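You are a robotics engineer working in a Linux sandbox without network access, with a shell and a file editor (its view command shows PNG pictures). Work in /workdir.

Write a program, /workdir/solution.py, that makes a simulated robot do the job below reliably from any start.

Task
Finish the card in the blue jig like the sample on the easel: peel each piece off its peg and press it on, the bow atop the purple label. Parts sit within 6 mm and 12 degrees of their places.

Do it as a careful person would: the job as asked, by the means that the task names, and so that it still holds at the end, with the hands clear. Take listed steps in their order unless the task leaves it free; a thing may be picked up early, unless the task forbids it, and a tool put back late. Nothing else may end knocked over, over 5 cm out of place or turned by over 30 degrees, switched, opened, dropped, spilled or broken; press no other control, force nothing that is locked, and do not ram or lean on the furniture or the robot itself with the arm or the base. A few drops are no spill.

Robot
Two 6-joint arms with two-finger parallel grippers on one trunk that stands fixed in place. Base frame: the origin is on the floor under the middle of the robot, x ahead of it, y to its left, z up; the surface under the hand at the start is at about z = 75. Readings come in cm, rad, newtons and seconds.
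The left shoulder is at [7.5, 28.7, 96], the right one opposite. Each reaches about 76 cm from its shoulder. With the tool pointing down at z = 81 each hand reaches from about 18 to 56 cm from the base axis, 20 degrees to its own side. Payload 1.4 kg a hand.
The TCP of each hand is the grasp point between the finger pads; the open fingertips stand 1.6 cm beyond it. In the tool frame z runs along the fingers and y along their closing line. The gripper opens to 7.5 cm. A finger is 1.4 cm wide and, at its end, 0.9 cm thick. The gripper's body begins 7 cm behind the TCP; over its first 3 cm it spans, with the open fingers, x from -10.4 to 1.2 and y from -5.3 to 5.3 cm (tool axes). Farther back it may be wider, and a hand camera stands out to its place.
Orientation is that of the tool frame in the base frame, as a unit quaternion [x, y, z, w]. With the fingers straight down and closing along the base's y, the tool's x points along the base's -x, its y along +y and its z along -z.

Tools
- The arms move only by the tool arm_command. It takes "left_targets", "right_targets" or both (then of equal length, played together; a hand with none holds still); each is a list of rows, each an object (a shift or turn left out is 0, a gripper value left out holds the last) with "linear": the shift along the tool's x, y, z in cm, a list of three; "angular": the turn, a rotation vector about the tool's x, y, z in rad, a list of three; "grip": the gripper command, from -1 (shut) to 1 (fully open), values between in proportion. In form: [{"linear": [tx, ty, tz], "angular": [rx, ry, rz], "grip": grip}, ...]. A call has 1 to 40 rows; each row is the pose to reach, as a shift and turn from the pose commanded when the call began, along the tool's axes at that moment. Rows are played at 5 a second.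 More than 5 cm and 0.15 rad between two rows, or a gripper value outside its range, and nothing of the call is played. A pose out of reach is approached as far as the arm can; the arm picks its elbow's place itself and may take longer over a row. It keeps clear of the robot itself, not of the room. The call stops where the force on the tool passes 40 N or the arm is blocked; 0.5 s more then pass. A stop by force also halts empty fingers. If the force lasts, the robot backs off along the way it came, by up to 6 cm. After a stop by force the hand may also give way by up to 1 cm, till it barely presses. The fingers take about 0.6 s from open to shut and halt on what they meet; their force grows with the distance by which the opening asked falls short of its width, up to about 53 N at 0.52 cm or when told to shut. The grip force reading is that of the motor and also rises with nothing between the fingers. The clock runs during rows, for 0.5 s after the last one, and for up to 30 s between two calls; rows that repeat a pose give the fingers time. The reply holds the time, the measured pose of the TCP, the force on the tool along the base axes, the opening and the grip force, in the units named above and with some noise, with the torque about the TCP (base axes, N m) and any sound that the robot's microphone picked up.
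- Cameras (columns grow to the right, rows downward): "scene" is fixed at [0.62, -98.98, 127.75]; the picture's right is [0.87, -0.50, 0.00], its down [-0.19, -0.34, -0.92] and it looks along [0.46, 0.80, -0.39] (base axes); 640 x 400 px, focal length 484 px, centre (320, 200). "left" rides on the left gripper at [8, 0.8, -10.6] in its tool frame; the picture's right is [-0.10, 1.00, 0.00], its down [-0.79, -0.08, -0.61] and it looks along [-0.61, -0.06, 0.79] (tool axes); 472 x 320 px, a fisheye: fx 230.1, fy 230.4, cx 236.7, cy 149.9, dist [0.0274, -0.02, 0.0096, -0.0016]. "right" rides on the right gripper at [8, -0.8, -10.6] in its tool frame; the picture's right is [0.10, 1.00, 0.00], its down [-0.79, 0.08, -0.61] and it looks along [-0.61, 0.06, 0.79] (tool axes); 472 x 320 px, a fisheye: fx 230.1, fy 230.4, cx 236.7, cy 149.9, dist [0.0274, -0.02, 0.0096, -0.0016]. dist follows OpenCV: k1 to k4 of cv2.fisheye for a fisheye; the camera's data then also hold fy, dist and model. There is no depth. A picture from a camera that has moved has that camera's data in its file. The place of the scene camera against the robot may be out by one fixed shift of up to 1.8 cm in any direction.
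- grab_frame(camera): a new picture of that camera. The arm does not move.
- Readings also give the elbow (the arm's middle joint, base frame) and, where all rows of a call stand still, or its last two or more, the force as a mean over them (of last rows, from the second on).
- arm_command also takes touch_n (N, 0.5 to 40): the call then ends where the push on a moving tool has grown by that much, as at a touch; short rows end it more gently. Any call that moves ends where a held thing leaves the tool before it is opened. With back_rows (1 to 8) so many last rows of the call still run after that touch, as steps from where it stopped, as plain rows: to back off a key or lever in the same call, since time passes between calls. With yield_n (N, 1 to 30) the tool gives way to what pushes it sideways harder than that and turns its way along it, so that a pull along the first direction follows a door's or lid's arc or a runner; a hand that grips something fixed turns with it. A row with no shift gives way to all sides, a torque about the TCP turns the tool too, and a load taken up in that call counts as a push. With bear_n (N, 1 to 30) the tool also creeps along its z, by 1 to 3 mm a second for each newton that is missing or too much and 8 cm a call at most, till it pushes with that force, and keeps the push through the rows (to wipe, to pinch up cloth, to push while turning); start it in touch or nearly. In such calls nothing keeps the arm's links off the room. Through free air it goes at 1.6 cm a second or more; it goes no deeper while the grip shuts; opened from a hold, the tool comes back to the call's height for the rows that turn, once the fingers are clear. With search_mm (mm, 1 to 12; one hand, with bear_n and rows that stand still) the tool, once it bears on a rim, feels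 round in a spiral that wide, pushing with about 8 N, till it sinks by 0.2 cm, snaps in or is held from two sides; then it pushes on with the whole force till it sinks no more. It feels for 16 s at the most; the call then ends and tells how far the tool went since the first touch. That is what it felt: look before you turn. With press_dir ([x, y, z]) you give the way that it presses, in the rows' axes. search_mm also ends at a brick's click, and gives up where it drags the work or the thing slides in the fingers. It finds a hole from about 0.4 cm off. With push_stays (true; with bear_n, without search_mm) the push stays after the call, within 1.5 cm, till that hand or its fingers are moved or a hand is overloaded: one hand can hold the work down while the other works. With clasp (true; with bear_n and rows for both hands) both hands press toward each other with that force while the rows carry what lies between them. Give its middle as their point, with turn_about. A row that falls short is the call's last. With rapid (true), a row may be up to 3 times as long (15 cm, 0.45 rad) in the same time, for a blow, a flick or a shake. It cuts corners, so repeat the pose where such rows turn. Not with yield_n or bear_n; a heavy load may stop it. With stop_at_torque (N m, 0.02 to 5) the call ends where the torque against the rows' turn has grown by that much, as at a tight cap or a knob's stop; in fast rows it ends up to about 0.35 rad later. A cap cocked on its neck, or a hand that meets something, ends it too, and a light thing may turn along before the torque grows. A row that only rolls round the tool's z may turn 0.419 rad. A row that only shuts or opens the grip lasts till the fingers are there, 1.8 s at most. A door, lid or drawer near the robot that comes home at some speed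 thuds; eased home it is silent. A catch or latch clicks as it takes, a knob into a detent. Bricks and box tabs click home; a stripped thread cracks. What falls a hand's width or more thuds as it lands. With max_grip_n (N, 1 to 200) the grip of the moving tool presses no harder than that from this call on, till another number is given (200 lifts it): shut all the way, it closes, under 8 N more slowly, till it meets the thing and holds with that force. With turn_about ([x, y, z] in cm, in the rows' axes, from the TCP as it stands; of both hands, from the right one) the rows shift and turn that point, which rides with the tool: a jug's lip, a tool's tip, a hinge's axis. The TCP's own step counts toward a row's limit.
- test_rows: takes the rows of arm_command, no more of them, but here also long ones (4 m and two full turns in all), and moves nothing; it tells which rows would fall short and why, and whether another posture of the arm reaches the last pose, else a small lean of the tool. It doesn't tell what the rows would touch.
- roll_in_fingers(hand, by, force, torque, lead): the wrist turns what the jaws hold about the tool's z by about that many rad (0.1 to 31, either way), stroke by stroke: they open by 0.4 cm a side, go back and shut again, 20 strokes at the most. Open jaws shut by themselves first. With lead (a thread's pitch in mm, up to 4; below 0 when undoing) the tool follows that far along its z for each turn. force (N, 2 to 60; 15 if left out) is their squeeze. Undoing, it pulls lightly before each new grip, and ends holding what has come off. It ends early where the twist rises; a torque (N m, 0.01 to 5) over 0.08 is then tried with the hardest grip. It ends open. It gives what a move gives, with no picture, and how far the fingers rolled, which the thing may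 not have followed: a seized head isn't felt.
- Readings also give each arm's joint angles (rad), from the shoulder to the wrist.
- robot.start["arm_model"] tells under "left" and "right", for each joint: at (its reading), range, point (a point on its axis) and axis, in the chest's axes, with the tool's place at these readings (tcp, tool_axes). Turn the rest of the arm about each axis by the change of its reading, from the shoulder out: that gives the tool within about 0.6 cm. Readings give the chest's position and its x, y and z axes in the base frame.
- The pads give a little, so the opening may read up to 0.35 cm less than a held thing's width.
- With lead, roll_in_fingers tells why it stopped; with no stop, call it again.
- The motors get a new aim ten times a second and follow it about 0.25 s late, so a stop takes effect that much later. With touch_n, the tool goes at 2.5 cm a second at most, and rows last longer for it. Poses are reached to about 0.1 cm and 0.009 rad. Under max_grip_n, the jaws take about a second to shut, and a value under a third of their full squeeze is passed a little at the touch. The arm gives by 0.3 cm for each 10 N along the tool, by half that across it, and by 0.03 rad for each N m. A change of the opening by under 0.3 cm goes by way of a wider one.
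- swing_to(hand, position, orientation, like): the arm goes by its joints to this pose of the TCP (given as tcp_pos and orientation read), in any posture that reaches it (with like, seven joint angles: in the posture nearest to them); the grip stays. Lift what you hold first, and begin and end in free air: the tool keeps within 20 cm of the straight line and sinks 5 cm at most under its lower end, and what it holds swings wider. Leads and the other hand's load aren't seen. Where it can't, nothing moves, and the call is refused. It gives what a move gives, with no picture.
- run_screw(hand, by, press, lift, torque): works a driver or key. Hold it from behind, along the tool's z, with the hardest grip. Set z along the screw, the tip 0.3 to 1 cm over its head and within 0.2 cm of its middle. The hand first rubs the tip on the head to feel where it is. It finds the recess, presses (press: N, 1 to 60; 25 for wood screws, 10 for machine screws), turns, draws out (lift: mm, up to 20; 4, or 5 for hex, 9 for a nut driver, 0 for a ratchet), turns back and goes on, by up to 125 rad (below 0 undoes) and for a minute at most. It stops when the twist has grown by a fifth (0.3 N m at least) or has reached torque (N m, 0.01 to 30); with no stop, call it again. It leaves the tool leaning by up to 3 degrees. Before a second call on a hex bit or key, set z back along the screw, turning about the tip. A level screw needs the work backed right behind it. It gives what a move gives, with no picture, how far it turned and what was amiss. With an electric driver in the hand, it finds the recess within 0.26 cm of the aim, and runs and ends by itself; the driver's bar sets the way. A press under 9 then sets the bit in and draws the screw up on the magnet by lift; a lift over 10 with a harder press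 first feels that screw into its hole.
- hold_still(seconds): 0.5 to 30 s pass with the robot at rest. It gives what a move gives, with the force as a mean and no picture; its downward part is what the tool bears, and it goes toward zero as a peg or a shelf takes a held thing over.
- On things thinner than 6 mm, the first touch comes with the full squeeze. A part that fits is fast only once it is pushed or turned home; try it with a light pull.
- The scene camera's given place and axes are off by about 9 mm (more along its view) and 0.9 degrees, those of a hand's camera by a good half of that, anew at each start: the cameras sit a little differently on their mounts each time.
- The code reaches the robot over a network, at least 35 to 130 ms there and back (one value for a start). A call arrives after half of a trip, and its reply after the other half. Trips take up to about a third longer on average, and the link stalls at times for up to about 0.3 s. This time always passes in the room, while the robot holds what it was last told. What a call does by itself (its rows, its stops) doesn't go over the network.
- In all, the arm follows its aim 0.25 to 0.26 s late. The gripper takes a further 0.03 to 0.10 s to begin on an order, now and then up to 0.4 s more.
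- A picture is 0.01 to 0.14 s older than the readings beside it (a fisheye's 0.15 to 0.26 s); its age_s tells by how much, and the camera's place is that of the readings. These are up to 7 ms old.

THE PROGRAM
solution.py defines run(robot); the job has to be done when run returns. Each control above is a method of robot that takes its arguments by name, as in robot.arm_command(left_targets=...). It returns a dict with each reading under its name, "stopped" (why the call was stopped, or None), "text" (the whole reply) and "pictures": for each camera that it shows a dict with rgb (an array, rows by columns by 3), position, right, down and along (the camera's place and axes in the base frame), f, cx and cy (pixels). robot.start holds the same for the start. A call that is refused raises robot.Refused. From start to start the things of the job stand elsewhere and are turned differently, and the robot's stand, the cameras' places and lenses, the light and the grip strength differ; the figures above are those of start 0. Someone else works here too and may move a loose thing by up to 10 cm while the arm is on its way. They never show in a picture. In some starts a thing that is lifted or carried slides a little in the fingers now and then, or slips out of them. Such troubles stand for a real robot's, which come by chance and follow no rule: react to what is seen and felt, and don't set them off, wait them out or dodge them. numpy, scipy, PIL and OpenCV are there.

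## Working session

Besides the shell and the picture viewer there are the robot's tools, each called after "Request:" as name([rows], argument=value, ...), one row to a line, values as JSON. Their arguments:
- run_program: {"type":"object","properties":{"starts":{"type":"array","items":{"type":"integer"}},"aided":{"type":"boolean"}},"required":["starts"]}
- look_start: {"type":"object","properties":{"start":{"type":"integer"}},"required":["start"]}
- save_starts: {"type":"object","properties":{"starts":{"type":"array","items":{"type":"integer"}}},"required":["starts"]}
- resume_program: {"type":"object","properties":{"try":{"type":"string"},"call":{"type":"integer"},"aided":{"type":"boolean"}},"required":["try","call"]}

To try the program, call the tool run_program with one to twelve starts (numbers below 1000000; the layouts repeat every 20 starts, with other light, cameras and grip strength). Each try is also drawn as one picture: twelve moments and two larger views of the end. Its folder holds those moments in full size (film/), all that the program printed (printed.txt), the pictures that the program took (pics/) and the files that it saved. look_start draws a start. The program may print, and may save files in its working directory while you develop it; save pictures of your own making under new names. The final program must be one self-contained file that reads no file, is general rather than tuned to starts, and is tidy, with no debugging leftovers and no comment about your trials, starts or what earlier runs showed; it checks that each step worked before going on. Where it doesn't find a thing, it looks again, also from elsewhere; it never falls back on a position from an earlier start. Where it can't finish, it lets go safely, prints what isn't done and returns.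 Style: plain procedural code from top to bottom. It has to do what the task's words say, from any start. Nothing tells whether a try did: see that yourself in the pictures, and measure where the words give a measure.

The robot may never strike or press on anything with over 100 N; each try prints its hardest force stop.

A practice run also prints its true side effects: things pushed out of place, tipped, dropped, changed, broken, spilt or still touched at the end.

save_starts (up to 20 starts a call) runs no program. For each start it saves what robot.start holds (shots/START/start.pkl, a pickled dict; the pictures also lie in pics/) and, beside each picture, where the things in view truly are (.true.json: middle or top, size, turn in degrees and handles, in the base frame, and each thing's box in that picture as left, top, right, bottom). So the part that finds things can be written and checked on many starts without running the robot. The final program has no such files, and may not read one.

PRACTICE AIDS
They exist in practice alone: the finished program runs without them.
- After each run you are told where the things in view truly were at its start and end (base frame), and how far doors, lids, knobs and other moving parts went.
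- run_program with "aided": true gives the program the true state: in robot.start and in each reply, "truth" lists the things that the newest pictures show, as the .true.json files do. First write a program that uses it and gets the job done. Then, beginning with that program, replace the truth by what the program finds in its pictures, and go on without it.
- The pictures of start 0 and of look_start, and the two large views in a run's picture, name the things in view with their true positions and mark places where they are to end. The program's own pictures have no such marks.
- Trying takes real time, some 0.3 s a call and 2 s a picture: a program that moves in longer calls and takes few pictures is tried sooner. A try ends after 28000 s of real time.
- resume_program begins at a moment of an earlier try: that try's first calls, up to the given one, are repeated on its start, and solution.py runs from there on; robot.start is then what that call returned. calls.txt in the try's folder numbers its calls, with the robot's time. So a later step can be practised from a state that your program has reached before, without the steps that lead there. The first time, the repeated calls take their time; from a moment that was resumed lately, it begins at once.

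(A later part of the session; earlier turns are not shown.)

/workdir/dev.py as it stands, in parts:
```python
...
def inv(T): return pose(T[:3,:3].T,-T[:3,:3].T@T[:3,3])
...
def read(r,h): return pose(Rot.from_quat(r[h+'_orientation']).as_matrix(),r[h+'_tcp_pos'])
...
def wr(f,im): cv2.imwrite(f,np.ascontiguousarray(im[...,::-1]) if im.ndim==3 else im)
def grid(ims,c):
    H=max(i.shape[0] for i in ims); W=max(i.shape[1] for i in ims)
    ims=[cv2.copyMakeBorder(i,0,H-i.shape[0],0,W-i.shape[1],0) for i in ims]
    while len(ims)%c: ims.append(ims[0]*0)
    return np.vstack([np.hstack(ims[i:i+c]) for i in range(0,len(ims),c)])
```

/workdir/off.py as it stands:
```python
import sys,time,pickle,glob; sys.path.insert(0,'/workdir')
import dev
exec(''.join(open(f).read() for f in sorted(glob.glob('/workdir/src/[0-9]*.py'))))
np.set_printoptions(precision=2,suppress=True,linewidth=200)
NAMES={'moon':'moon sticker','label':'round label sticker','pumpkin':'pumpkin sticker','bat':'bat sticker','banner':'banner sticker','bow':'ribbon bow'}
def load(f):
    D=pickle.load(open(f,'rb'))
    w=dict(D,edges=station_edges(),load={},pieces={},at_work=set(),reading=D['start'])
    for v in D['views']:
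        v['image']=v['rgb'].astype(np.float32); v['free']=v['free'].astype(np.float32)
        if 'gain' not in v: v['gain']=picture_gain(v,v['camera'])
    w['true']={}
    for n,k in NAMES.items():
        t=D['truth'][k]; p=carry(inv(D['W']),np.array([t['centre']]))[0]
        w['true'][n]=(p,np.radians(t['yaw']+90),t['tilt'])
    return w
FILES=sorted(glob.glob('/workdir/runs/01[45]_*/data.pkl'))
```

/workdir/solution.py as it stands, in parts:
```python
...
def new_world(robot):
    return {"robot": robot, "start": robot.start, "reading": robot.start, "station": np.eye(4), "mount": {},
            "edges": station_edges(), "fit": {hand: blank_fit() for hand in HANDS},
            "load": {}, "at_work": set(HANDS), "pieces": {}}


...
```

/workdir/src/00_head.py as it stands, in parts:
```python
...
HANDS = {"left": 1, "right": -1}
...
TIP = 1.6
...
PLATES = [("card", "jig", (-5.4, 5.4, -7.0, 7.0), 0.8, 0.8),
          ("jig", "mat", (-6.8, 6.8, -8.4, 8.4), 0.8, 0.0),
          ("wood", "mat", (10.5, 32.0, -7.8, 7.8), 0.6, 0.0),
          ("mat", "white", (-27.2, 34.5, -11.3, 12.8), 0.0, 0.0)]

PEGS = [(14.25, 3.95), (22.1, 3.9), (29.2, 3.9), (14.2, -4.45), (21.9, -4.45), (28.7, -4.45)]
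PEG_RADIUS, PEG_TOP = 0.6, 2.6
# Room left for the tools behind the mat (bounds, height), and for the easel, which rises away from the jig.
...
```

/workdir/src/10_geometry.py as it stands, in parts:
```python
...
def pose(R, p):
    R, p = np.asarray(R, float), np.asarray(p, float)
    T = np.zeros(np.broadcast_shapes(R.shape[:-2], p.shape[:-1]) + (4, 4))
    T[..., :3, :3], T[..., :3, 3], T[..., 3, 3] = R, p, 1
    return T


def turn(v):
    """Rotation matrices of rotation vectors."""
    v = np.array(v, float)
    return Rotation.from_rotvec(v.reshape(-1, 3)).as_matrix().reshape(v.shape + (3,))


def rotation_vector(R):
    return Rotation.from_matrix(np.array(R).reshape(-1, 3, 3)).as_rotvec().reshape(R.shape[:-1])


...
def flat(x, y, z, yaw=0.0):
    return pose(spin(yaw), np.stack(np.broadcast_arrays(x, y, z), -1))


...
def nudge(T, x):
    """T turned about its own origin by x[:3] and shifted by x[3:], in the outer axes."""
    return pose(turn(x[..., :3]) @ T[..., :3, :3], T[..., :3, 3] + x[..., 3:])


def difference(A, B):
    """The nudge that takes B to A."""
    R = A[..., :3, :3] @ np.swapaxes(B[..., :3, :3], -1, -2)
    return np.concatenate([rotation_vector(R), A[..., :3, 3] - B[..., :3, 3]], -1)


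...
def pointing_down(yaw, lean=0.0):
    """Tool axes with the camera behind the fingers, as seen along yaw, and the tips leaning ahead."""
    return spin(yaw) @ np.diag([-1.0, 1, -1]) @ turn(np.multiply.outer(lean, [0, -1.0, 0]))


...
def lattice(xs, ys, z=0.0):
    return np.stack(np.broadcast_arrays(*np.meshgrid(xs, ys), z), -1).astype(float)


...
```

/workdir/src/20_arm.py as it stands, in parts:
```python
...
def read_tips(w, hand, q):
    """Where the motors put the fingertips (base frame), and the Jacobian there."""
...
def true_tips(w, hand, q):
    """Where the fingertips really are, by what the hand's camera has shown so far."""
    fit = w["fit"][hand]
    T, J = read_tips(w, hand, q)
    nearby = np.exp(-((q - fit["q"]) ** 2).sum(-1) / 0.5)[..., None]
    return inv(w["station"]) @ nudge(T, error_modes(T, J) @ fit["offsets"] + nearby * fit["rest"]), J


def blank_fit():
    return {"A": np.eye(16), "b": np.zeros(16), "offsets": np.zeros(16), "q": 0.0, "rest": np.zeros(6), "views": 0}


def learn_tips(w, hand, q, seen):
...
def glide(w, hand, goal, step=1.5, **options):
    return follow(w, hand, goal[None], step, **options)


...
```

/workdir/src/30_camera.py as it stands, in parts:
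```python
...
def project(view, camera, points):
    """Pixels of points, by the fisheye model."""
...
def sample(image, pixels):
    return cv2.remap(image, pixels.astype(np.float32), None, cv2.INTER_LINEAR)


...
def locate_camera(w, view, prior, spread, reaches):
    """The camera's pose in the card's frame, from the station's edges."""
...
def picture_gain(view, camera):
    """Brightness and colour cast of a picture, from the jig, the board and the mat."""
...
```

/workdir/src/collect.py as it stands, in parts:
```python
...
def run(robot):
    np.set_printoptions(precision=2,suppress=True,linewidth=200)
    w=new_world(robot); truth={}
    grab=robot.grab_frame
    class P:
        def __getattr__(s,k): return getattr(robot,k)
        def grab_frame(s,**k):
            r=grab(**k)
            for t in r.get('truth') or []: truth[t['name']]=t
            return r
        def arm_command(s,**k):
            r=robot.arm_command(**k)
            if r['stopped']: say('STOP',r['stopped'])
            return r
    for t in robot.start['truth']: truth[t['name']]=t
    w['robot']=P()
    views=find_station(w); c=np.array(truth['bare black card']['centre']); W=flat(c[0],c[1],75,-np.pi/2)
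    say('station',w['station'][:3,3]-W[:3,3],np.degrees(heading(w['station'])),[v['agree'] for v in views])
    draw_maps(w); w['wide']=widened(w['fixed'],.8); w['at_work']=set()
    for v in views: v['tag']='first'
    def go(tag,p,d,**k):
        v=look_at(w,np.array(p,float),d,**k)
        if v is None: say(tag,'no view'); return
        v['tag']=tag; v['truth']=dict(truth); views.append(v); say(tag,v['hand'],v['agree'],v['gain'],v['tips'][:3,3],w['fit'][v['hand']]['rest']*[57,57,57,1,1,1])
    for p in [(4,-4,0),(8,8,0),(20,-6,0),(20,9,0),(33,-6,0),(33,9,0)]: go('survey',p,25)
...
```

```bash
cd /workdir && python - <<'E'
s=open('src/00_head.py').read()
s=s.replace('(-6.8, 6.8, -8.4, 8.4)','(-6.82, 6.79, -8.4, 8.4)').replace('(10.5, 32.0, -7.8, 7.8)','(10.47, 32.12, -7.86, 7.86)').replace('(-27.2, 34.5, -11.3, 12.8)','(-27.4, 34.65, -11.39, 12.87)')
s=s.replace('PEGS = [(14.25, 3.95), (22.1, 3.9), (29.2, 3.9), (14.2, -4.45), (21.9, -4.45), (28.7, -4.45)]','PEGS = [(14.14, 3.95), (22.07, 3.95), (29.21, 3.95), (14.14, -4.47), (21.87, -4.47), (28.72, -4.47)]').replace('0.6, 2.6','0.6, 2.55')
open('src/00_head.py','w').write(s)
E
cat > /tmp/a.py <<'E'
exec(open('/workdir/off.py').read())
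for r in ('014_start16','014_start17'):
    w=load(f'runs/{r}/data.pkl'); w['fit']={h:blank_fit() for h in HANDS}; w['station']=w['W']
    for v in w['views']:
        h=v['hand']; prior=true_tips(w,h,v['q'])[0]; m=w['mount'][h]
        v['gain']=picture_gain(v,prior@m)
        guesses=[nudge(prior,np.array([a,b,0,0,0,0])) for a in (-0.08,0,0.08) for b in (-0.08,0,0.08)]
        cam,ag=max((locate_camera(w,v,g@m,(0.05,1.0),(24,16,10,6,4,3)) for g in guesses),key=lambda f:f[1])
        T=cam@inv(m); d=difference(T,prior); raw=difference(w['W']@T,read_tips(w,h,v['q'])[0]); J=read_tips(w,h,v['q'])[1]
        if h=='right': print(r[4:],v['tag'],ag,v['q'],'vs prior',d*[57,57,57,1,1,1],'raw',raw*[57,57,57,1,1,1])
        if np.abs(d[:3]).max()<.04 or w['fit'][h]['views']<1: learn_tips(w,h,v['q'],T)
E
python /tmp/a.py
```

```text
start16 first 574 [0.55 0.29 0.   1.55 1.31 1.57 0.55] vs prior [ 3.22  1.04 -0.57 -0.8   0.11 -0.23] raw [ 1.04 -3.22 -0.57  0.11  0.8  -0.23]
start16 first 495 [0.52 0.52 0.   1.18 1.44 1.57 0.02] vs prior [ 0.07 -0.01 -0.08 -0.13 -0.03 -0.01] raw [ 1.05 -3.24 -0.63  0.03  0.9  -0.15]
start16 first 404 [ 0.19  0.24  0.    1.57  1.33  1.57 -0.4 ] vs prior [-0.01  0.48 -0.04 -0.01  0.01  0.07] raw [ 0.53 -3.36 -0.65  0.27  0.54 -0.15]
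start16 survey 437 [ 0.69  0.96  0.    0.88  1.26  1.82 -1.95] vs prior [ 0.18 -0.59  0.02  0.21 -0.48 -0.23] raw [ 1.42 -2.52 -0.56 -0.56  0.85  0.18]
start16 survey 389 [ 0.68  0.32  0.    1.88  0.96  1.83 -1.69] vs prior [ 0.15 -0.04  0.11  0.02 -0.06  0.03] raw [ 1.59 -2.68 -0.48 -0.35  0.86  0.09]
start16 survey 198 [ 0.51  0.99  0.    0.84  1.36  1.84 -1.6 ] vs prior [ 0.05 -0.22  0.11 -0.1  -0.06  0.08] raw [ 0.92 -2.93 -0.43 -0.39  0.94  0.14]
start16 bat 234 [ 0.66  0.33  0.    2.21  0.62  1.82 -1.7 ] vs prior [ 0.44 -0.01 -0.3   0.08 -0.02  0.23] raw [ 1.49 -3.08 -0.85 -0.22  0.79  0.26]
start16 banner 172 [ 0.55  1.    0.    1.1   1.09  1.83 -1.57] vs prior [-0.1  -0.17  0.1  -0.01 -0.1   0.02] raw [ 0.99 -2.86 -0.46 -0.42  0.94  0.1 ]
start16 moon 316 [ 0.34  1.33  0.    0.35  1.15  1.27 -0.7 ] vs prior [ 5.47  1.96  0.03 -0.28  1.88  3.16] raw [ 2.9  -7.91 -0.56  1.7   1.26  3.5 ]
start16 bow 130 [ 0.93  0.89  0.    1.26  1.22  1.74 -0.87] vs prior [-2.05 -3.6  -0.39  2.04 -1.18 -1.34] raw [-1.51 -0.45 -0.75 -1.91 -0.87 -1.66]
start16 label 296 [ 0.99  1.    0.    1.07  1.12  1.86 -1.64] vs prior [-0.15 -0.28 -0.36  0.41  0.45 -0.22] raw [ 1.91 -2.   -0.85 -0.51  0.7  -0.1 ]
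start17 first 460 [-0.    0.07  0.    1.68  1.38  1.57 -0.  ] vs prior [-0.33 -3.06  6.89  0.06  0.06 -0.3 ] raw [-3.06  0.33  6.89  0.06 -0.06 -0.3 ]
start17 first 479 [0.52 0.52 0.   1.19 1.43 1.57 0.02] vs prior [ 0.16 -0.85  0.23  0.38  0.48 -0.08] raw [-3.61 -1.34  7.05  0.14  0.04 -0.45]
start17 first 431 [ 0.2   0.24  0.    1.56  1.34  1.58 -0.4 ] vs prior [-0.36  0.06 -0.03 -0.1   0.07  0.13] raw [-3.34  0.14  6.97  0.4   0.1  -0.15]
start17 survey 177 [ 0.75  0.25  0.    2.04  1.1   1.58 -0.17] vs prior [ 0.27 -0.44 -0.22 -0.02  0.43 -0.22] raw [-2.41 -1.15  7.39  1.09 -0.31 -0.38]
start17 survey 325 [ 0.45  0.62  0.    1.5   1.26  1.64 -0.46] vs prior [ 0.07  0.01 -0.12  0.12 -0.08  0.01] raw [-2.57 -0.21  7.36  0.7   0.11 -0.08]
start17 banner 188 [ 0.48  0.65  0.    1.76  0.93  1.7  -0.69] vs prior [-0.43 -0.12 -0.08  0.15 -0.05 -0.03] raw [-2.99  0.28  7.19  0.88  0.14 -0.05]
start17 label 178 [0.7  0.43 0.   2.1  0.85 1.45 0.29] vs prior [ 0.2  -0.41  0.19  0.23  0.32 -0.07] raw [-2.25 -1.69  7.64  0.87 -0.69 -0.64]
start17 moon 152 [ 0.71  0.89  0.    1.33  1.13  1.68 -0.72] vs prior [-0.04 -0.59  0.    0.29  0.07 -0.22] raw [-3.34 -0.47  7.38  0.78  0.21 -0.18]
start17 bow 261 [0.89 0.96 0.   1.39 1.28 1.29 0.43] vs prior [ 0.17 -0.45 -0.11  0.37  0.45 -0.51] raw [-0.96 -1.71  7.68  0.75 -0.84 -1.14]
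start17 bat 210 [0.69 0.98 0.   1.   1.14 1.51 0.02] vs prior [-0.39 -0.47  0.26  0.44  0.2   0.15] raw [-3.81 -1.67  6.89  0.5  -0.43 -0.58]
start17 pumpkin 276 [1.06 0.8  0.   1.34 0.99 1.51 0.13] vs prior [ 0.21 -0.95  0.24  0.14  0.   -0.4 ] raw [-3.6  -3.18  7.03  0.72 -0.58 -1.03]
```

```bash
cd /workdir && cat > src/logbot.py <<'E'

import pickle, sys, time
NAMES={'moon':'moon sticker','label':'round label sticker','pumpkin':'pumpkin sticker','bat':'bat sticker','banner':'banner sticker','bow':'ribbon bow'}
np.set_printoptions(precision=2,suppress=True,linewidth=220)
def say(*a):
    with open('log.txt','a') as f: print(*a,file=f)
class LogBot:
    def __init__(s,robot):
        s.r=robot; s.truth={}; s.n=0; s.upd(robot.start); s.w=None
    def upd(s,r):
        for t in r.get('truth') or []: s.truth[t['name']]=t
    def __getattr__(s,k): return getattr(s.r,k)
    def grab_frame(s,**k):
        r=s.r.grab_frame(**k); s.n+=1; s.upd(r); return r
    def hold_still(s,**k):
        r=s.r.hold_still(**k); s.n+=1; return r
    def arm_command(s,**k):
        r=s.r.arm_command(**k); s.n+=1; s.upd(r); h='left' if 'left_targets' in k else 'right'; rows=k[h+'_targets']
        extra=[l for l in r['text'].split('\n') if l and not l.startswith(('left_','right_','t:','chest','left joints','right joints','truth'))]
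        q=np.array(r[h+'_joint angles']); T=true_tips(s.w,h,q)[0] if s.w else np.eye(4)
        say('    #%d'%s.n,r['t'],h[0],'n%d'%len(rows),np.array(rows[-1].get('linear',[])),{a:b for a,b in k.items() if 'targets' not in a} or '','->',T[:3,3],'q',q[[0,1,3,4,5,6]],'F',r.get(h+'_mean force',r[h+'_contact_force']),'gap',r[h+'_finger_gap'],r[h+'_gripper_force'],r['stopped'] or '',str(extra)[:300] if extra else '')
        return r
E
python - <<'E'
s=open('/workdir/src/collect.py').read()
a=s.index('def run'); s=s[a:]
a=s.index('    w=new_world'); b=s.index('    views=find_station')
s=s[:a]+"    bot=LogBot(robot); w=new_world(bot); bot.w=w; truth=bot.truth\n"+s[b:]
open('/workdir/src/collect.py','w').write(s)
E
cat > build.sh <<'E'
#!/bin/bash
cd /workdir; cat src/[0-9]*.py $( [ -n "$1" ] && echo src/logbot.py src/$1.py ) > solution.py; python -m py_compile solution.py
E
./build.sh collect
```

```text
(no output)
```

Request:
run_program(starts=[2,16], aided=true)

```text
start 2: the program ran to its end; ended at 90 s after 46 calls; force stops 0; side effects: none; picture: runs/016_start2/film.png
truly, at the start (base frame, cm): moon sticker middle [44.8, 19.1, 76.0], turned -88.0 degrees; round label sticker middle [27.9, -3.0, 75.7], turned -57.0 degrees; pumpkin sticker middle [37.4, -1.1, 75.8], turned 16.0 degrees; bat sticker middle [30.5, 16.1, 75.7], turned -144.0 degrees; banner sticker middle [28.0, -9.6, 75.2], turned -170.0 degrees; ribbon bow middle [29.7, 10.5, 76.0], turned 22.0 degrees; bare black card middle [36.5, 26.0, 75.7], turned -90.0 degrees; glue stick cap middle [55.0, 24.5, 82.8], turned 90.0 degrees; sample easel middle [42.4, 41.5, 82.5], turned -91.0 degrees; glue stick middle [55.0, 24.5, 79.0], turned 90.0 degrees; punch lever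 middle [62.8, 6.5, 80.4], turned to -0.0 degrees (shut 0.0, open 17.0); circle punch middle [63.0, 6.5, 77.3], turned 90.0 degrees; purple card strip middle [67.0, 15.5, 75.0], turned 93.0 degrees
truly, at the end (base frame, cm): moon sticker middle [44.8, 19.1, 76.0], turned -88.0 degrees; round label sticker middle [27.9, -3.0, 75.7], turned -57.0 degrees; pumpkin sticker middle [37.4, -1.1, 75.8], turned 16.0 degrees; bat sticker middle [30.5, 16.1, 75.7], turned -144.0 degrees; banner sticker middle [28.0, -9.6, 75.2], turned -170.0 degrees; ribbon bow middle [29.7, 10.5, 76.0], turned 22.0 degrees; glue stick cap middle [55.0, 24.5, 82.8], turned 90.0 degrees; glue stick middle [55.0, 24.5, 79.0], turned 90.0 degrees; bare black card middle [36.5, 26.0, 75.7], turned -90.0 degrees; circle punch middle [63.0, 6.5, 77.3], turned 90.0 degrees; punch lever middle [62.8, 6.5, 80.4], turned to -0.0 degrees (shut 0.0, open 17.0); purple card strip middle [67.0, 15.5, 75.0], turned 93.0 degrees; sample easel middle [42.4, 41.5, 82.5], turned -91.0 degrees; button dish middle [75.5, 4.0, 76.2], turned 90.0 degrees; burnisher middle [73.0, -7.1, 75.2], turned 90.0 degrees; embossing press middle [81.0, 36.0, 83.4], turned 90.0 degrees
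truly, parts that move: punch lever turns from 0 (shut) to 17 (open) degrees: -0 at the start, -0 to -0 on the way, -0 at the end; tablet power key slides from 0 (shut) to 2 (open) mm: -0 at the start, -0 to -0 on the way, -0 at the end

start 16: the program ran to its end; ended at 96 s after 44 calls; force stops 0; side effects: none; picture: runs/016_start16/film.png
truly, at the start (base frame, cm): moon sticker middle [60.3, -7.5, 75.2], turned 83.0 degrees; round label sticker middle [42.5, 4.8, 75.8], turned -137.0 degrees; pumpkin sticker middle [53.1, 11.3, 76.0], turned -9.0 degrees; bat sticker middle [38.3, -19.8, 75.2], turned -6.0 degrees; banner sticker middle [53.8, -16.1, 75.8], turned -167.0 degrees; ribbon bow middle [35.6, -6.7, 75.4], turned 70.0 degrees; bare black card middle [46.5, 16.0, 75.7], turned -90.0 degrees; sample easel middle [44.7, 35.7, 82.5], turned -105.0 degrees; glue stick cap middle [65.0, 14.5, 82.8], turned 90.0 degrees; glue stick middle [65.0, 14.5, 79.0], turned 90.0 degrees
truly, at the end (base frame, cm): moon sticker middle [60.3, -7.5, 75.2], turned 83.0 degrees; round label sticker middle [42.5, 4.8, 75.8], turned -137.0 degrees; pumpkin sticker middle [53.1, 11.3, 76.0], turned -9.0 degrees; bat sticker middle [38.3, -19.8, 75.2], turned -6.0 degrees; banner sticker middle [53.8, -16.1, 75.8], turned -167.0 degrees; ribbon bow middle [35.6, -6.7, 75.4], turned 70.0 degrees; bare black card middle [46.5, 16.0, 75.7], turned -90.0 degrees; glue stick cap middle [65.0, 14.5, 82.8], turned 90.0 degrees; glue stick middle [65.0, 14.5, 79.0], turned 90.0 degrees; circle punch middle [73.0, -3.5, 77.3], turned 90.0 degrees; punch lever middle [72.8, -3.5, 80.4], turned to -0.0 degrees (shut 0.0, open 17.0); purple card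 strip middle [77.0, 5.5, 75.0], turned 93.0 degrees; sample easel middle [44.7, 35.7, 82.5], turned -105.0 degrees; tablet power key middle [73.0, -18.7, 75.8], slid to -0.0 (shut 0.0, open 0.2); button dish middle [85.5, -6.0, 76.2], turned 90.0 degrees; burnisher middle [83.0, -17.1, 75.2], turned 90.0 degrees
truly, parts that move: punch lever turns from 0 (shut) to 17 (open) degrees: -0 at the start, -0 to -0 on the way, -0 at the end; tablet power key slides from 0 (shut) to 2 (open) mm: -0 at the start, -0 to -0 on the way, -0 at the end
```

```bash
cd /workdir && sed -n '14,32p' runs/016_start2/log.txt | cut -c1-420; echo; tail -16 runs/016_start16/log.txt | cut -c1-330
```

```text
survey left 380 [0.67 0.68 0.7 ] [22.94  4.93 11.3 ] [ 0.25 -0.08  0.03 -0.15  0.04 -0.12]
    #18 39.6 l n9 [-17.22  -3.85  -5.08]  -> [ 31.64 -11.1   11.82] q [ 1.27  0.55  1.56  1.04  1.81 -1.69] F [0.69, -5.28, -0.45] gap 7.5 0.0  
    #19 41.0 l n3 [0.25 1.66 0.27]  -> [ 33.27 -10.63  11.71] q [ 1.28  0.62  1.46  1.07  1.82 -1.69] F [-0.91, 4.45, -0.49] gap 7.5 0.1  
survey left 228 [0.79 0.81 0.83] [ 33.11 -10.5   11.64] [ 0.25 -0.22 -0.04  0.02  0.08 -0.14]
    #21 48.4 l n31 [ 16.38 -30.14  -4.32]  -> [ 1.75 -1.14 20.68] q [ 0.25  0.29  1.52  1.36  1.63 -0.16] F [3.4, -0.3, 1.1] gap 7.5 0.1  
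    #22 50.9 l n6 [ 0.66  4.48 -0.99]  -> [-2.49  0.23 22.11] q [ 0.07  0.32  1.42  1.42  1.6  -0.  ] F [-0.63, 0.39, 0.22] gap 7.5 0.1  
    #23 52.6 l n5 [3.68 1.64 0.95]  -> [-4.42 -3.4  21.2 ] q [ 0.    0.19  1.62  1.36  1.58 -0.06] F [4.12, -0.55, 1.66] gap 7.5 0.0  
    #24 57.4 r n20 [-19.85  13.37   8.19]  -> [30.3   8.08 12.41] q [ 0.79  0.9   0.96  1.35  1.84 -1.24] F [-1.38, -1.86, 0.02] gap 7.48 0.0  
    #25 58.6 r n3 [-1.33  1.02 -0.08]  -> [29.76  6.64 11.93] q [ 0.82  0.85  1.05  1.29  1.83 -1.22] F [5.82, 6.83, -0.23] gap 7.48 0.1  
survey right 209 [0.93 0.95 0.98] [29.87  6.56 11.89] [-0.42 -0.12  0.15 -0.02 -0.03 -0.07]
    #27 62.1 r n14 [-6.33 16.98  4.69]  -> [33.09 -9.48  5.61] q [ 1.    0.32  2.11  0.67  1.6  -1.28] F [1.4, 1.8, -0.7] gap 7.48 0.1  ["right hand out of reach, approached as far as the arm can: row 12 (row 12: the arm would meet the robot's body; short by 1.3 cm and 0.035 rad)"]
    #28 63.0 r n3 [-0.26  1.5  -0.15]  -> [33.12 -9.5   5.61] q [ 1.    0.32  2.11  0.67  1.6  -1.28] F [2.0, 2.2, -0.4] gap 7.48 0.0  ["right hand out of reach, approached as far as the arm can: row 1 (row 1: the arm would meet the robot's body; short by 1.6 cm and 0.035 rad)"]
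    #29 63.8 r n3 [-0.26  1.48 -0.15]  -> [33.1  -9.49  5.64] q [ 1.    0.32  2.11  0.67  1.6  -1.28] F [1.5, 2.4, -1.3] gap 7.48 0.1  ["right hand out of reach, approached as far as the arm can: row 1 (row 1: the arm would meet the robot's body; short by 1.5 cm and 0.035 rad)"]
banner right 257 [0.85 0.88 0.91] [32.98 -9.22  5.59] [-0.18 -0.36 -0.22  0.1  -0.01 -0.01]
    #31 65.1 r n5 [-5.16 -2.72 -0.77]  -> [32.92 -9.25  5.59] q [ 1.01  0.32  2.11  0.67  1.6  -1.28] F [-0.9, -3.1, 0.3] gap 7.48 0.0  ["right hand out of reach, approached as far as the arm can: row 1 (row 1: the arm would meet the robot's body; short by 1.8 cm and 0.017 rad)"]
    #32 66.0 r n5 [-5.09 -2.71 -0.78]  -> [32.9  -9.24  5.59] q [ 1.01  0.32  2.11  0.67  1.6  -1.28] F [-0.4, -2.5, 0.6] gap 7.48 0.0  ["right hand out of reach, approached as far as the arm can: row 1 (row 1: the arm would meet the robot's body; short by 2.0 cm and 0.017 rad)"]
    #33 66.8 r n5 [-5.08 -2.69 -0.78]  -> [32.83 -9.2   5.62] q [ 1.01  0.32  2.1   0.67  1.6  -1.28] F [-1.8, -1.9, 0.3] gap 7.48 0.1  ["right hand out of reach, approached as far as the arm can: row 1 (row 1: the arm would meet the robot's body; short by 1.9 cm and 0.017 rad)"]
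label right 257 [0.83 0.85 0.89] [32.85 -9.2   5.64] [-0.15 -0.25 -0.15  0.06 -0.03  0.01]
    #35 69.7 r n9 [ -1.67 -10.76   0.43]  -> [24.38 -2.23  5.97] q [ 1.06  0.77  1.43  0.98  1.81 -1.25] F [-1.54, -4.5, 0.76] gap 7.48 0.1  

banner right 174 [0.91 0.87 0.85] [28.73  4.19  4.71] [-0.09 -0.01  0.04 -0.01 -0.    0.06]
    #30 68.5 r n24 [ 2.92 -5.23  1.05]  -> [28.84  5.65  4.06] q [ 0.46  1.38  0.32  1.5   1.73 -0.83] F [4.2, 2.8, -2.8] gap 7.51 0.2  ['right hand out of reach, approached as far as the arm can: row 8 (row 8: joint 4 at its end (1 is at the shoulder); short by 0.3 cm and 0.052 rad)']
    #31 69.3 r n15 [-3.07  1.3   0.41]  -> [28.42  6.51  4.78] q [ 0.45  1.38  0.29  1.48  1.72 -0.81] F [-1.0, 0.2, 2.1] gap 7.51 0.0  ["right hand out of reach, approached as far as the arm can: row 1 (row 1: the arm can't take that pose from this posture; short by 0.3 cm and 0.105 rad)"]
    #32 70.2 r n25 [-1.68 -5.55  1.17]  -> [28.69  5.99  4.2 ] q [ 0.45  1.38  0.29  1.49  1.72 -0.77] F [2.1, 1.7, -2.0] gap 7.51 0.1  ['right hand out of reach, approached as far as the arm can: row 1 (row 1: joint 4 at its end (1 is at the shoulder); short by 0.3 cm and 0.052 rad)']
    #33 71.1 r n7 [-0.39  1.13  0.19]  -> [28.56  5.91  4.34] q [ 0.45  1.38  0.29  1.49  1.72 -0.71] F [-3.8, -1.2, 2.4] gap 7.51 0.1  ['right hand out of reach, approached as far as the arm can: row 1 (row 1: joint 4 at its end (1 is at the shoulder); short by 0.2 cm and 0.052 rad)']
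    #34 72.0 r n25 [-2.63 -5.99  0.79]  -> [28.73  5.81  4.32] q [ 0.45  1.38  0.28  1.5   1.72 -0.69] F [-2.8, -1.1, 1.7] gap 7.51 0.0  ["right hand out of reach, approached as far as the arm can: row 1 (row 1: the arm can't take that pose from this posture; short by 0.3 cm and 0.087 rad)"]
    #35 72.8 r n6 [-0.21  1.06  0.1 ]  -> [28.96  4.98  3.73] q [ 0.45  1.37  0.33  1.49  1.72 -0.65] F [5.5, 3.1, -3.3] gap 7.51 0.1  ["right hand out of reach, approached as far as the arm can: row 1 (row 1: the arm can't take that pose from this posture; short by 0.2 cm and 0.052 rad)"]
moon right 271 [0.9  0.86 0.83] [28.66  5.94  4.84] [ 0.87 -1.92  0.02  0.46  0.07  0.7 ]
    #37 76.2 r n12 [-0.09 21.28 -2.8 ]  -> [ 18.8  -13.94   4.68] q [ 0.93  0.87  1.34  1.17  1.74 -0.89] F [0.45, 0.77, -2.44] gap 7.51 0.0  
bow right 5 [1.04 1.01 1.  ] [ 18.8  -13.94   4.68] [ 0.87 -1.92  0.02  0.46  0.07  0.7 ]
    #39 79.3 r n10 [-7.01 -7.31 -2.04]  -> [ 9.57 -8.61  4.96] q [ 1.    0.97  1.13  1.08  1.81 -1.63] F [0.68, 0.73, -0.16] gap 7.51 0.1  
label right 307 [0.95 0.91 0.91] [ 9.9  -8.38  4.47] [-0.51  0.13 -0.19  0.18 -0.27 -0.43]
    #41 87.6 r n36 [ 17.8   33.38 -12.59]  -> [ 45.39 -11.02  22.38] q [0.03 0.27 1.47 1.44 1.61 0.  ] F [-1.72, -0.45, -1.54] gap 7.51 0.0  
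    #42 89.1 r n4 [ 2.16 -0.14  1.01]  -> [ 45.61 -13.33  21.31] q [-0.    0.21  1.59  1.41  1.56 -0.02] F [4.62, 0.57, 1.43] gap 7.51 0.0  
    #43 96.2 l n32 [-16.14 -22.87  17.15]  -> [8.17 2.84 4.45] q [ 0.67  1.06  0.96  1.15  1.83 -1.45] F [-5.31, 5.06, 0.6] gap 7.5 0.0  
pumpkin left 249 [1.18 1.18 1.19] [8.28 3.11 4.56] [0.02 0.09 0.1  0.16 0.   0.01]
```

```bash
cd /workdir && cat > src/probe.py <<'E'
import re
def run(robot):
    w=new_world(robot); h='right'
    glide(w,h,pose(pointing_down(0.6),[34,-12,92]),4.)
    r=w['reading']; T0=pose(Rotation.from_quat(r[h+'_orientation']).as_matrix(),r[h+'_tcp_pos'])
    first=True
    for y in (-6,-22):
      for z in (75,80.5,87):
        o=''
        for yaw,lean,side in [(0,0,0),(45,0,0),(90,0,0),(135,0,0),(-45,0,0),(0,-25,0),(0,20,0),(45,0,-25),(90,0,-25),(-45,0,-25)]:
            R=turn([0,np.radians(-side),0])@pointing_down(np.radians(yaw),np.radians(lean))
            xs=np.r_[36,np.arange(31,12,-.5)]
            L=inv(T0)@pose(R,np.c_[xs,0*xs+y,0*xs+z])@flat(0,0,-TIP)
            t=robot.test_rows(right_targets=[{'linear':T[:3,3].tolist(),'angular':rotation_vector(T[:3,:3]).tolist()} for T in L])
            if first: say({k:v for k,v in t.items()}); first=False
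            m=re.search(r'row (\d+): ([^;)]*)',t['text'])
            o+=' | %d,%d,%d: '%(yaw,lean,side)+('%.1f %s'%(xs[int(m.group(1))-1],m.group(2)[-9:]) if m else 'ok')
        say(y,z,o)
E
./build.sh probe; cat > /tmp/a.py <<'E'
exec(open('/workdir/off.py').read())
w=load(f'runs/016_start16/data.pkl'); w['fit']={h:blank_fit() for h in HANDS}; w['station']=w['W']
for v in w['views']:
    h=v['hand']; prior=true_tips(w,h,v['q'])[0]; m=w['mount'][h]
    if h!='right': continue
    guesses=[nudge(prior,np.array([a,b,0,0,0,0])) for a in (-0.08,0,0.08) for b in (-0.08,0,0.08)]
    cam,ag=max((locate_camera(w,v,g@m,(0.05,1.0),(24,16,10,6,4,3)) for g in guesses),key=lambda f:f[1])
    T=cam@inv(m); d=difference(T,prior); raw=difference(w['W']@T,read_tips(w,h,v['q'])[0])
    print(v['tag'],ag,v['q'],'vs prior',d*[57,57,57,1,1,1],'raw',raw*[57,57,57,1,1,1],v['age_s'])
    if np.abs(d[:3]).max()<.03 or w['fit'][h]['views']<1: learn_tips(w,h,v['q'],T)
E
python /tmp/a.py | tail -6
```

```text
survey 199 [ 0.51  0.99  0.    0.85  1.34  1.83 -1.6 ] vs prior [-0.17 -0.26  0.22 -0.12 -0.1  -0.02] raw [ 0.86 -2.7  -0.35 -0.46  0.96  0.04] 0.19
bat 227 [ 0.67  0.34  0.    2.2   0.63  1.82 -1.7 ] vs prior [ 0.6  -0.07 -0.37  0.1  -0.03  0.14] raw [ 1.37 -3.18 -0.92 -0.26  0.73  0.2 ] 0.179
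banner 174 [ 0.53  1.    0.    1.08  1.12  1.82 -1.57] vs prior [-0.01 -0.12  0.05  0.   -0.01  0.09] raw [ 0.94 -2.92 -0.54 -0.37  0.9   0.12] 0.178
moon 270 [ 0.45  1.37  0.    0.33  1.49  1.72 -0.65] vs prior [ 2.21  1.01  0.04 -0.29  0.96  1.12] raw [ 1.97 -5.37 -0.5   0.75  1.31  0.91] 0.169
bow 84 [ 0.93  0.87  0.    1.34  1.17  1.74 -0.89] vs prior [-3.79 -4.1   0.7   2.62 -1.32 -1.11] raw [-2.    1.29  0.29 -2.1  -1.49 -1.45] 0.179
label 309 [ 1.    0.97  0.    1.13  1.08  1.81 -1.63] vs prior [-0.26 -0.26 -0.25  0.32  0.49 -0.22] raw [ 1.89 -1.85 -0.82 -0.52  0.75 -0.1 ] 0.175
```

Request:
run_program(starts=[2], aided=true)

```text
start 2: the program ran to its end; ended at 9 s after 61 calls; force stops 0; side effects: none; picture: runs/017_start2/film.png
truly, at the start (base frame, cm): moon sticker middle [44.8, 19.1, 76.0], turned -88.0 degrees; round label sticker middle [27.9, -3.0, 75.7], turned -57.0 degrees; pumpkin sticker middle [37.4, -1.1, 75.8], turned 16.0 degrees; bat sticker middle [30.5, 16.1, 75.7], turned -144.0 degrees; banner sticker middle [28.0, -9.6, 75.2], turned -170.0 degrees; ribbon bow middle [29.7, 10.5, 76.0], turned 22.0 degrees; bare black card middle [36.5, 26.0, 75.7], turned -90.0 degrees; glue stick cap middle [55.0, 24.5, 82.8], turned 90.0 degrees; sample easel middle [42.4, 41.5, 82.5], turned -91.0 degrees; glue stick middle [55.0, 24.5, 79.0], turned 90.0 degrees; punch lever middle [62.8, 6.5, 80.4], turned to -0.0 degrees (shut 0.0, open 17.0); circle punch middle [63.0, 6.5, 77.3], turned 90.0 degrees; purple card strip middle [67.0, 15.5, 75.0], turned 93.0 degrees
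truly, at the end (base frame, cm): moon sticker middle [44.8, 19.1, 76.0], turned -88.0 degrees; round label sticker middle [27.9, -3.0, 75.7], turned -57.0 degrees; pumpkin sticker middle [37.4, -1.1, 75.8], turned 16.0 degrees; bat sticker middle [30.5, 16.1, 75.7], turned -144.0 degrees; banner sticker middle [28.0, -9.6, 75.2], turned -170.0 degrees; ribbon bow middle [29.7, 10.5, 76.0], turned 22.0 degrees; bare black card middle [36.5, 26.0, 75.7], turned -90.0 degrees; glue stick cap middle [55.0, 24.5, 82.8], turned 90.0 degrees; sample easel middle [42.4, 41.5, 82.5], turned -91.0 degrees; glue stick middle [55.0, 24.5, 79.0], turned 90.0 degrees; punch lever middle [62.8, 6.5, 80.4], turned to -0.0 degrees (shut 0.0, open 17.0); circle punch middle [63.0, 6.5, 77.3], turned 90.0 degrees; tablet middle [66.5, -22.4, 75.8], turned 90.0 degrees; purple card strip middle [67.0, 15.5, 75.0], turned 93.0 degrees; burnisher middle [73.0, -7.1, 75.2], turned 90.0 degrees
truly, parts that move: punch lever turns from 0 (shut) to 17 (open) degrees: -0 at the start, -0 to -0 on the way, -0 at the end
```

```bash
cd /workdir && cat runs/017_start2/log.txt | cut -c1-700
```

```text
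{'stopped': None, 'text': "right hand would fall short: row 30, 31, 32, 33, 34, 35, 36, 37, 38, 39 (row 30: the arm would meet the robot's body; short by 0.7 cm and 0.0 rad; no clear posture reaches the last pose from here)", 'right hand would fall short': "row 30, 31, 32, 33, 34, 35, 36, 37, 38, 39 (row 30: the arm would meet the robot's body; short by 0.7 cm and 0.0 rad; no clear posture reaches the last pose from here)", 'truth': [{'name': 'moon sticker', 'centre': [44.8, 19.1, 76.0], 'size': [5.9, 5.9, 0.4], 'yaw': -88.0, 'tilt': 0, 'foot_top_z': [75.8, 76.2]}, {'name': 'round label sticker', 'centre': [27.9, -3.0, 75.7], 'size': [3.6, 3.6, 0.4], 'yaw': -57.0, 'tilt': 15, 'foot_top_z': [
-6 75  | 0,0,0: 17.0 ot's body | 45,0,0: 21.0 ot's body | 90,0,0: 22.5 ot's body | 135,0,0: 27.0 ot's body | -45,0,0: 21.0 ot's body | 0,-25,0: 15.0 ot's body | 0,20,0: 30.0 ot's body | 45,0,-25: 19.0 ot's body | 90,0,-25: 20.0 ot's body | -45,0,-25: 18.5 ot's body
-6 80.5  | 0,0,0: 17.0 ot's body | 45,0,0: 20.5 ot's body | 90,0,0: 22.0 ot's body | 135,0,0: 25.5 ot's body | -45,0,0: 20.5 ot's body | 0,-25,0: 16.5 ot's body | 0,20,0: 18.5 ot's body | 45,0,-25: 36.0  shoulder | 90,0,-25: 20.0 ot's body | -45,0,-25: 19.5 ot's body
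-6 87  | 0,0,0: ok | 45,0,0: ok | 90,0,0: ok | 135,0,0: ok | -45,0,0: ok | 0,-25,0: 36.0  shoulder | 0,20,0: ok | 45,0,-25: 36.0  shoulder | 90,0,-25: 36.0  shoulder | -45,0,-25: 36.0  shoulder
-22 75  | 0,0,0: 18.5 ot's body | 45,0,0: 21.0 ot's body | 90,0,0: 22.5 ot's body | 135,0,0: 27.0 ot's body | -45,0,0: 21.0 ot's body | 0,-25,0: 15.0 ot's body | 0,20,0: 30.0 ot's body | 45,0,-25: 19.0 ot's body | 90,0,-25: 19.5 ot's body | -45,0,-25: 18.5 ot's body
-22 80.5  | 0,0,0: 16.5 ot's body | 45,0,0: 20.5 ot's body | 90,0,0: 22.0 ot's body | 135,0,0: 25.5 ot's body | -45,0,0: 20.5 ot's body | 0,-25,0: 16.5 ot's body | 0,20,0: 21.0 ot's body | 45,0,-25: 19.5 ot's body | 90,0,-25: 20.0 ot's body | -45,0,-25: 19.5 ot's body
-22 87  | 0,0,0: 12.5 ot's body | 45,0,0: 18.0 ot's body | 90,0,0: 14.5 ot's body | 135,0,0: 16.5 ot's body | -45,0,0: 16.0 ot's body | 0,-25,0: ok | 0,20,0: 20.5 ot's body | 45,0,-25: 12.5 ot's body | 90,0,-25: 12.5 ot's body | -45,0,-25: 12.5 ot's body
```

```bash
cd /workdir && cat > /tmp/a.py <<'E'
exec(open('/workdir/off.py').read())
R=.025; crops={n:[] for n in NAMES}; zs={n:[] for n in NAMES}
for f in FILES:
    if '014_start16' in f: continue
    w=load(f)
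    for v in w['views'][6:]:
        if v['agree']<150: continue
        for n in NAMES:
            p,yaw,tilt=w['true'][n]; d=v['camera'][:3,3]-p
            if tilt or np.linalg.norm(d)>21 or d[2]<.8*np.linalg.norm(d): continue
            T=flat(p[0],p[1],p[2]+.2,yaw)
            g=lattice(np.arange(-3.5,3.5,R)+R/2,np.arange(3.5,-3.5,-R)-R/2); px=project(v,v['camera'],g@T[:3,:3].T+T[:3,3])
            if sample(v['free'],px)[40:-40,40:-40].min()<.5: continue
            crops[n].append((cv2.remap(v['image'],px.astype(np.float32),None,cv2.INTER_CUBIC)/v['gain']).astype(np.float32))
out={}; ims=[]
half=dict(moon=(2.6,2.6),label=(1.3,1.6),pumpkin=(1.3,2.6),bat=(2,1),banner=(2,.6),bow=(1.8,1.1))
for n,C in crops.items():
    ref=max(C,key=lambda c:cv2.Laplacian(c.mean(2),-1,ksize=7)[110:170,110:170].std()); hx,hy=half[n]
    m=np.zeros((280,280),np.uint8); m[int(140-hy/R):int(140+hy/R),int(140-hx/R):int(140+hx/R)]=1
    for it in range(2):
        A=[];Ms=[]
        for c in C:
            sl=np.s_[int(140-hy/R):int(140+hy/R),int(140-hx/R):int(140+hx/R)]
            r=cv2.matchTemplate(c,ref[sl],cv2.TM_CCOEFF_NORMED); _,val,_,(x,y)=cv2.minMaxLoc(r)
            M=np.array([[1,0,x-sl[1].start],[0,1,y-sl[0].start]],np.float32) if n!='moon' else np.eye(2,3,dtype=np.float32)
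            if n!='moon':
                try:
                    M2=M.copy(); M2[:,2]+=[sl[1].start,sl[0].start]
                    _,M2=cv2.findTransformECC(ref[sl].mean(2),c.mean(2),M2,cv2.MOTION_EUCLIDEAN); M=M2.copy(); M[:,2]-=M[:,:2]@[sl[1].start,sl[0].start]
                except cv2.error: continue
            A.append(cv2.warpAffine(c,M,(280,280),flags=cv2.WARP_INVERSE_MAP+cv2.INTER_LINEAR,borderMode=cv2.BORDER_REPLICATE)); Ms.append(M)
        Mm=np.mean(Ms,0); ref=cv2.warpAffine(np.median(A,0),Mm,(280,280),borderMode=cv2.BORDER_REPLICATE)
    out[n]=ref; print(n,len(A),np.std([M@[140,140,1] for M in Ms],0)*R)
    im=cv2.resize(np.clip(ref,0,255).astype(np.uint8),None,fx=2,fy=2,interpolation=cv2.INTER_CUBIC)
    for i in range(-6,7):
        for j in range(-6,7): cv2.circle(im,(280+40*i,280+40*j),2 if i%2==0 and j%2==0 else 1,(0,255,255) if i or j else (255,0,0),-1)
    ims.append(im if n in('pumpkin','moon') else cv2.resize(im[70:490,70:490],(560,560)))
pickle.dump(out,open('tex.pkl','wb')); dev.wr('v/a.png',dev.grid(ims[1:]+ims[:1],3))
E
python /tmp/a.py
```

```text
moon 4 [0. 0.]
label 8 [0.07 0.08]
pumpkin 7 [0.22 0.34]
bat 6 [0.15 0.17]
banner 8 [0.2  0.27]
bow 10 [0.22 0.18]
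```

View /workdir/v/a.png

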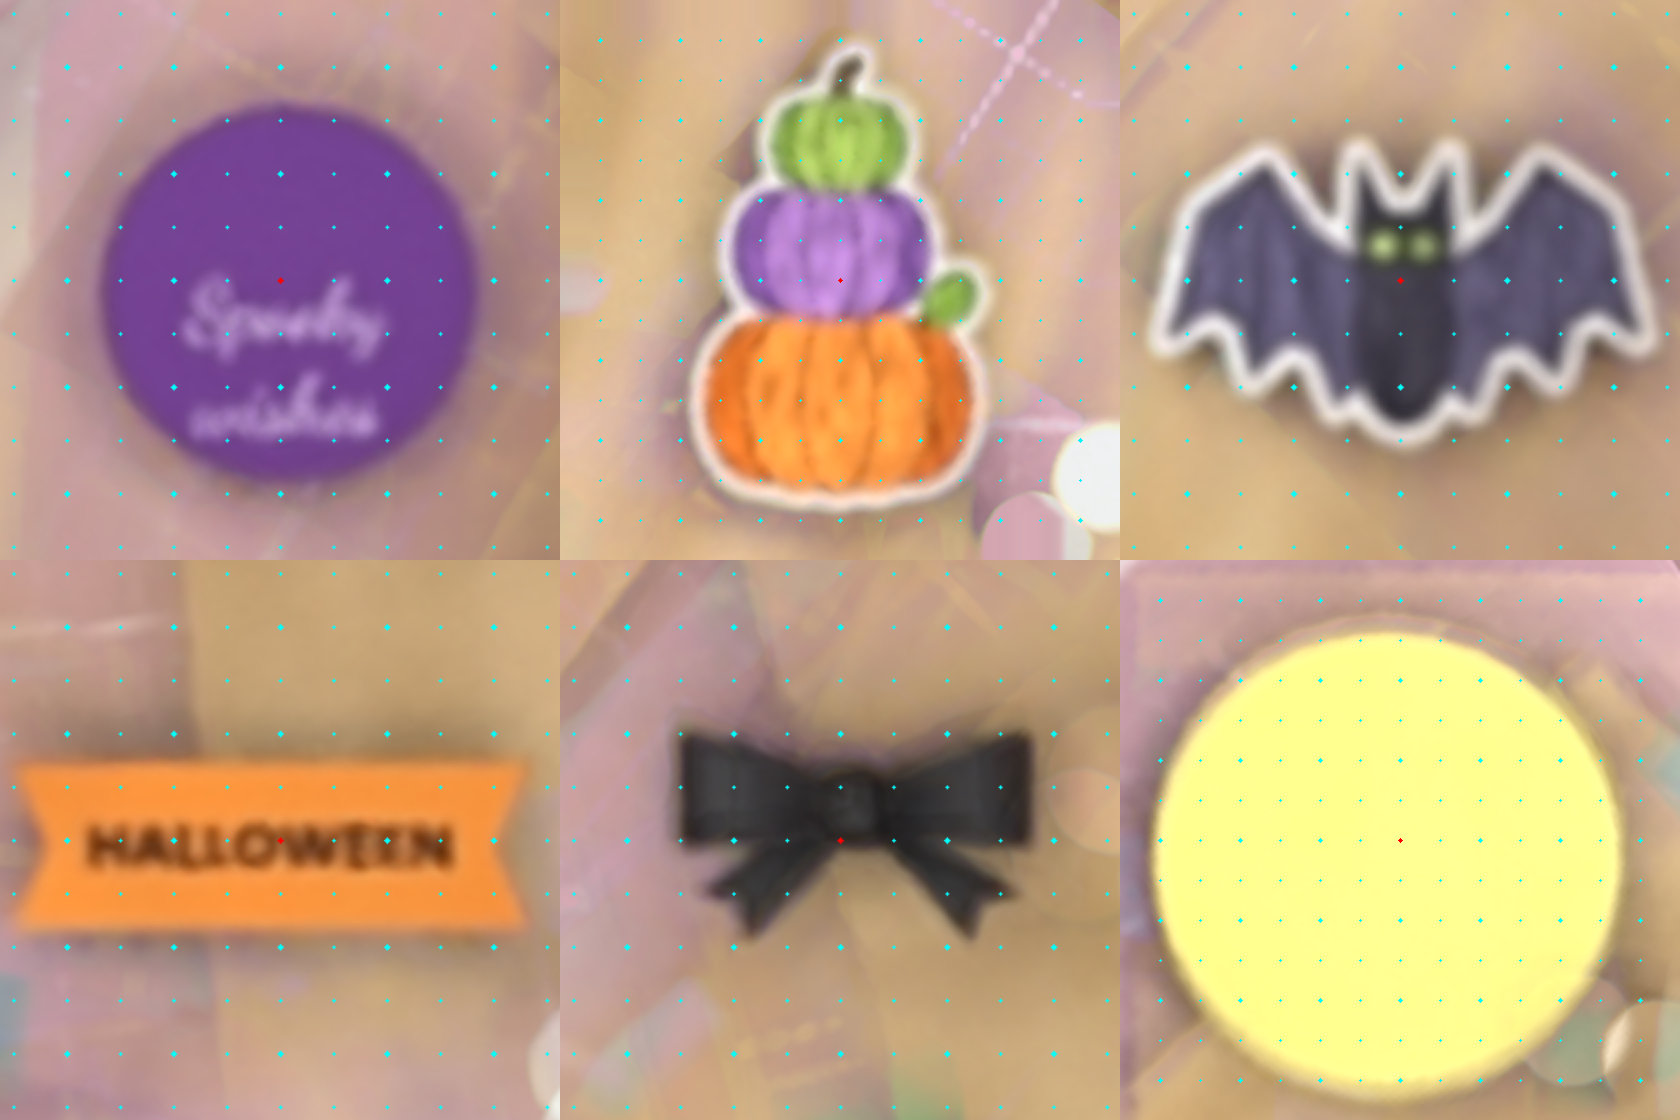

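```bash
cd /workdir && cat > /tmp/a.py <<'E'
exec(open('/workdir/off.py').read())
X=pickle.load(open('tex.pkl','rb'))
def art(n,cx,cy,x0,x1,y0,y1,cell,sign):
    g=lattice(np.arange(x0,x1+1e-6,cell),np.arange(y1,y0-1e-6,-cell))
    px=np.stack([139.5+(g[...,0]+cx)/.025,139.5-(g[...,1]+cy)/.025],-1)
    v=sign*sample(cv2.GaussianBlur(X[n][...,1],(0,0),.6),px); lo,hi=np.percentile(v,15),np.percentile(v,98)
    k=np.clip(((v-lo)/(hi-lo)*4).astype(int),0,3)
    return ['"'+''.join(' .+#'[i] for i in r)+'",' for r in k]
print('\n'.join(art('label',9/106.7,-13/106.7,-1.,1.,-1.4,.2,.08,1)))
print('\n'.join(art('banner',-8/106.7,-7/106.7,-1.8,1.8,-.3,.3,.06,-1)))
for n,pts in dict(label=[(0,.8)],moon=[(0,0)],pumpkin=[(0,-1.6),(-1.4,-1.6),(0,.3),(-1.1,.3),(0,1.6),(-.6,1.6),(1.38,-.25)],bat=[(1.3,0),(-1.3,0),(0,-.6)],banner=[(0,.5),(0,-.05)],bow=[(1.2,.4),(0,.3),(-1,-.5)]).items():
    print(n,[cv2.GaussianBlur(X[n],(0,0),5)[int(140-y/.025),int(140+x/.025)].astype(int).tolist() for x,y in pts])
E
python /tmp/a.py
```

```text
"                          ",
"   ...            .+      ",
"  .+++           .#+.     ",
" .++++.          +#+      ",
" .+++..... .  ...##+.     ",
" .+#++###+++++#+####++..  ",
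".+..+##################+. ",
".#+.+##++######+##++###+. ",
" ++.+#+......+.......##.  ",
" ....++             .++   ",
"     ..             ...   ",
"                          ",
"              ...         ",
"              +#.         ",
"         .   .##.         ",
"        ...  +#+   .      ",
"  .....++.++.###..++++.   ",
" .++++#+#++#####++#####.  ",
" .+##+++#+#############.  ",
" .+++...++++++...++.+++   ",
"                          ",
"                                                             ",
"                           ..             ...                ",
" ... .... .++. .+.  ..   .++++......+....++##+.+++..++...+.  ",
" .++.+++..+##+.+++ .++. .+#++#++++++##++++###++###+.+##++#+  ",
" .#####+.+###+.+#+ .++...#+..+#+########++###++###..+#####+  ",
" .######++####++#+ .++..+#+..+#++#######+++#+.+##+..+#####+  ",
" .##++##+#####++#+..+#+.+#+++++.+#######+.+#++++#++.+#####+  ",
" .++..+++#+++#++##+++#++.+##+++..+#+++#+..+#+..+#+..++.+##+  ",
"  ... ..........++++.+.. ..++.   .......  .++.........  .+.  ",
"                 ..                                          ",
"                                                             ",
label [[117, 67, 148]]
moon [[269, 261, 147]]
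pumpkin [[271, 164, 72], [238, 125, 49], [194, 138, 218], [151, 105, 179], [179, 210, 100], [153, 182, 91], [147, 177, 87]]
bat [[92, 84, 112], [96, 88, 118], [65, 60, 72]]
banner [[246, 148, 65], [167, 99, 48]]
bow [[62, 60, 61], [52, 49, 49], [90, 77, 76]]
```

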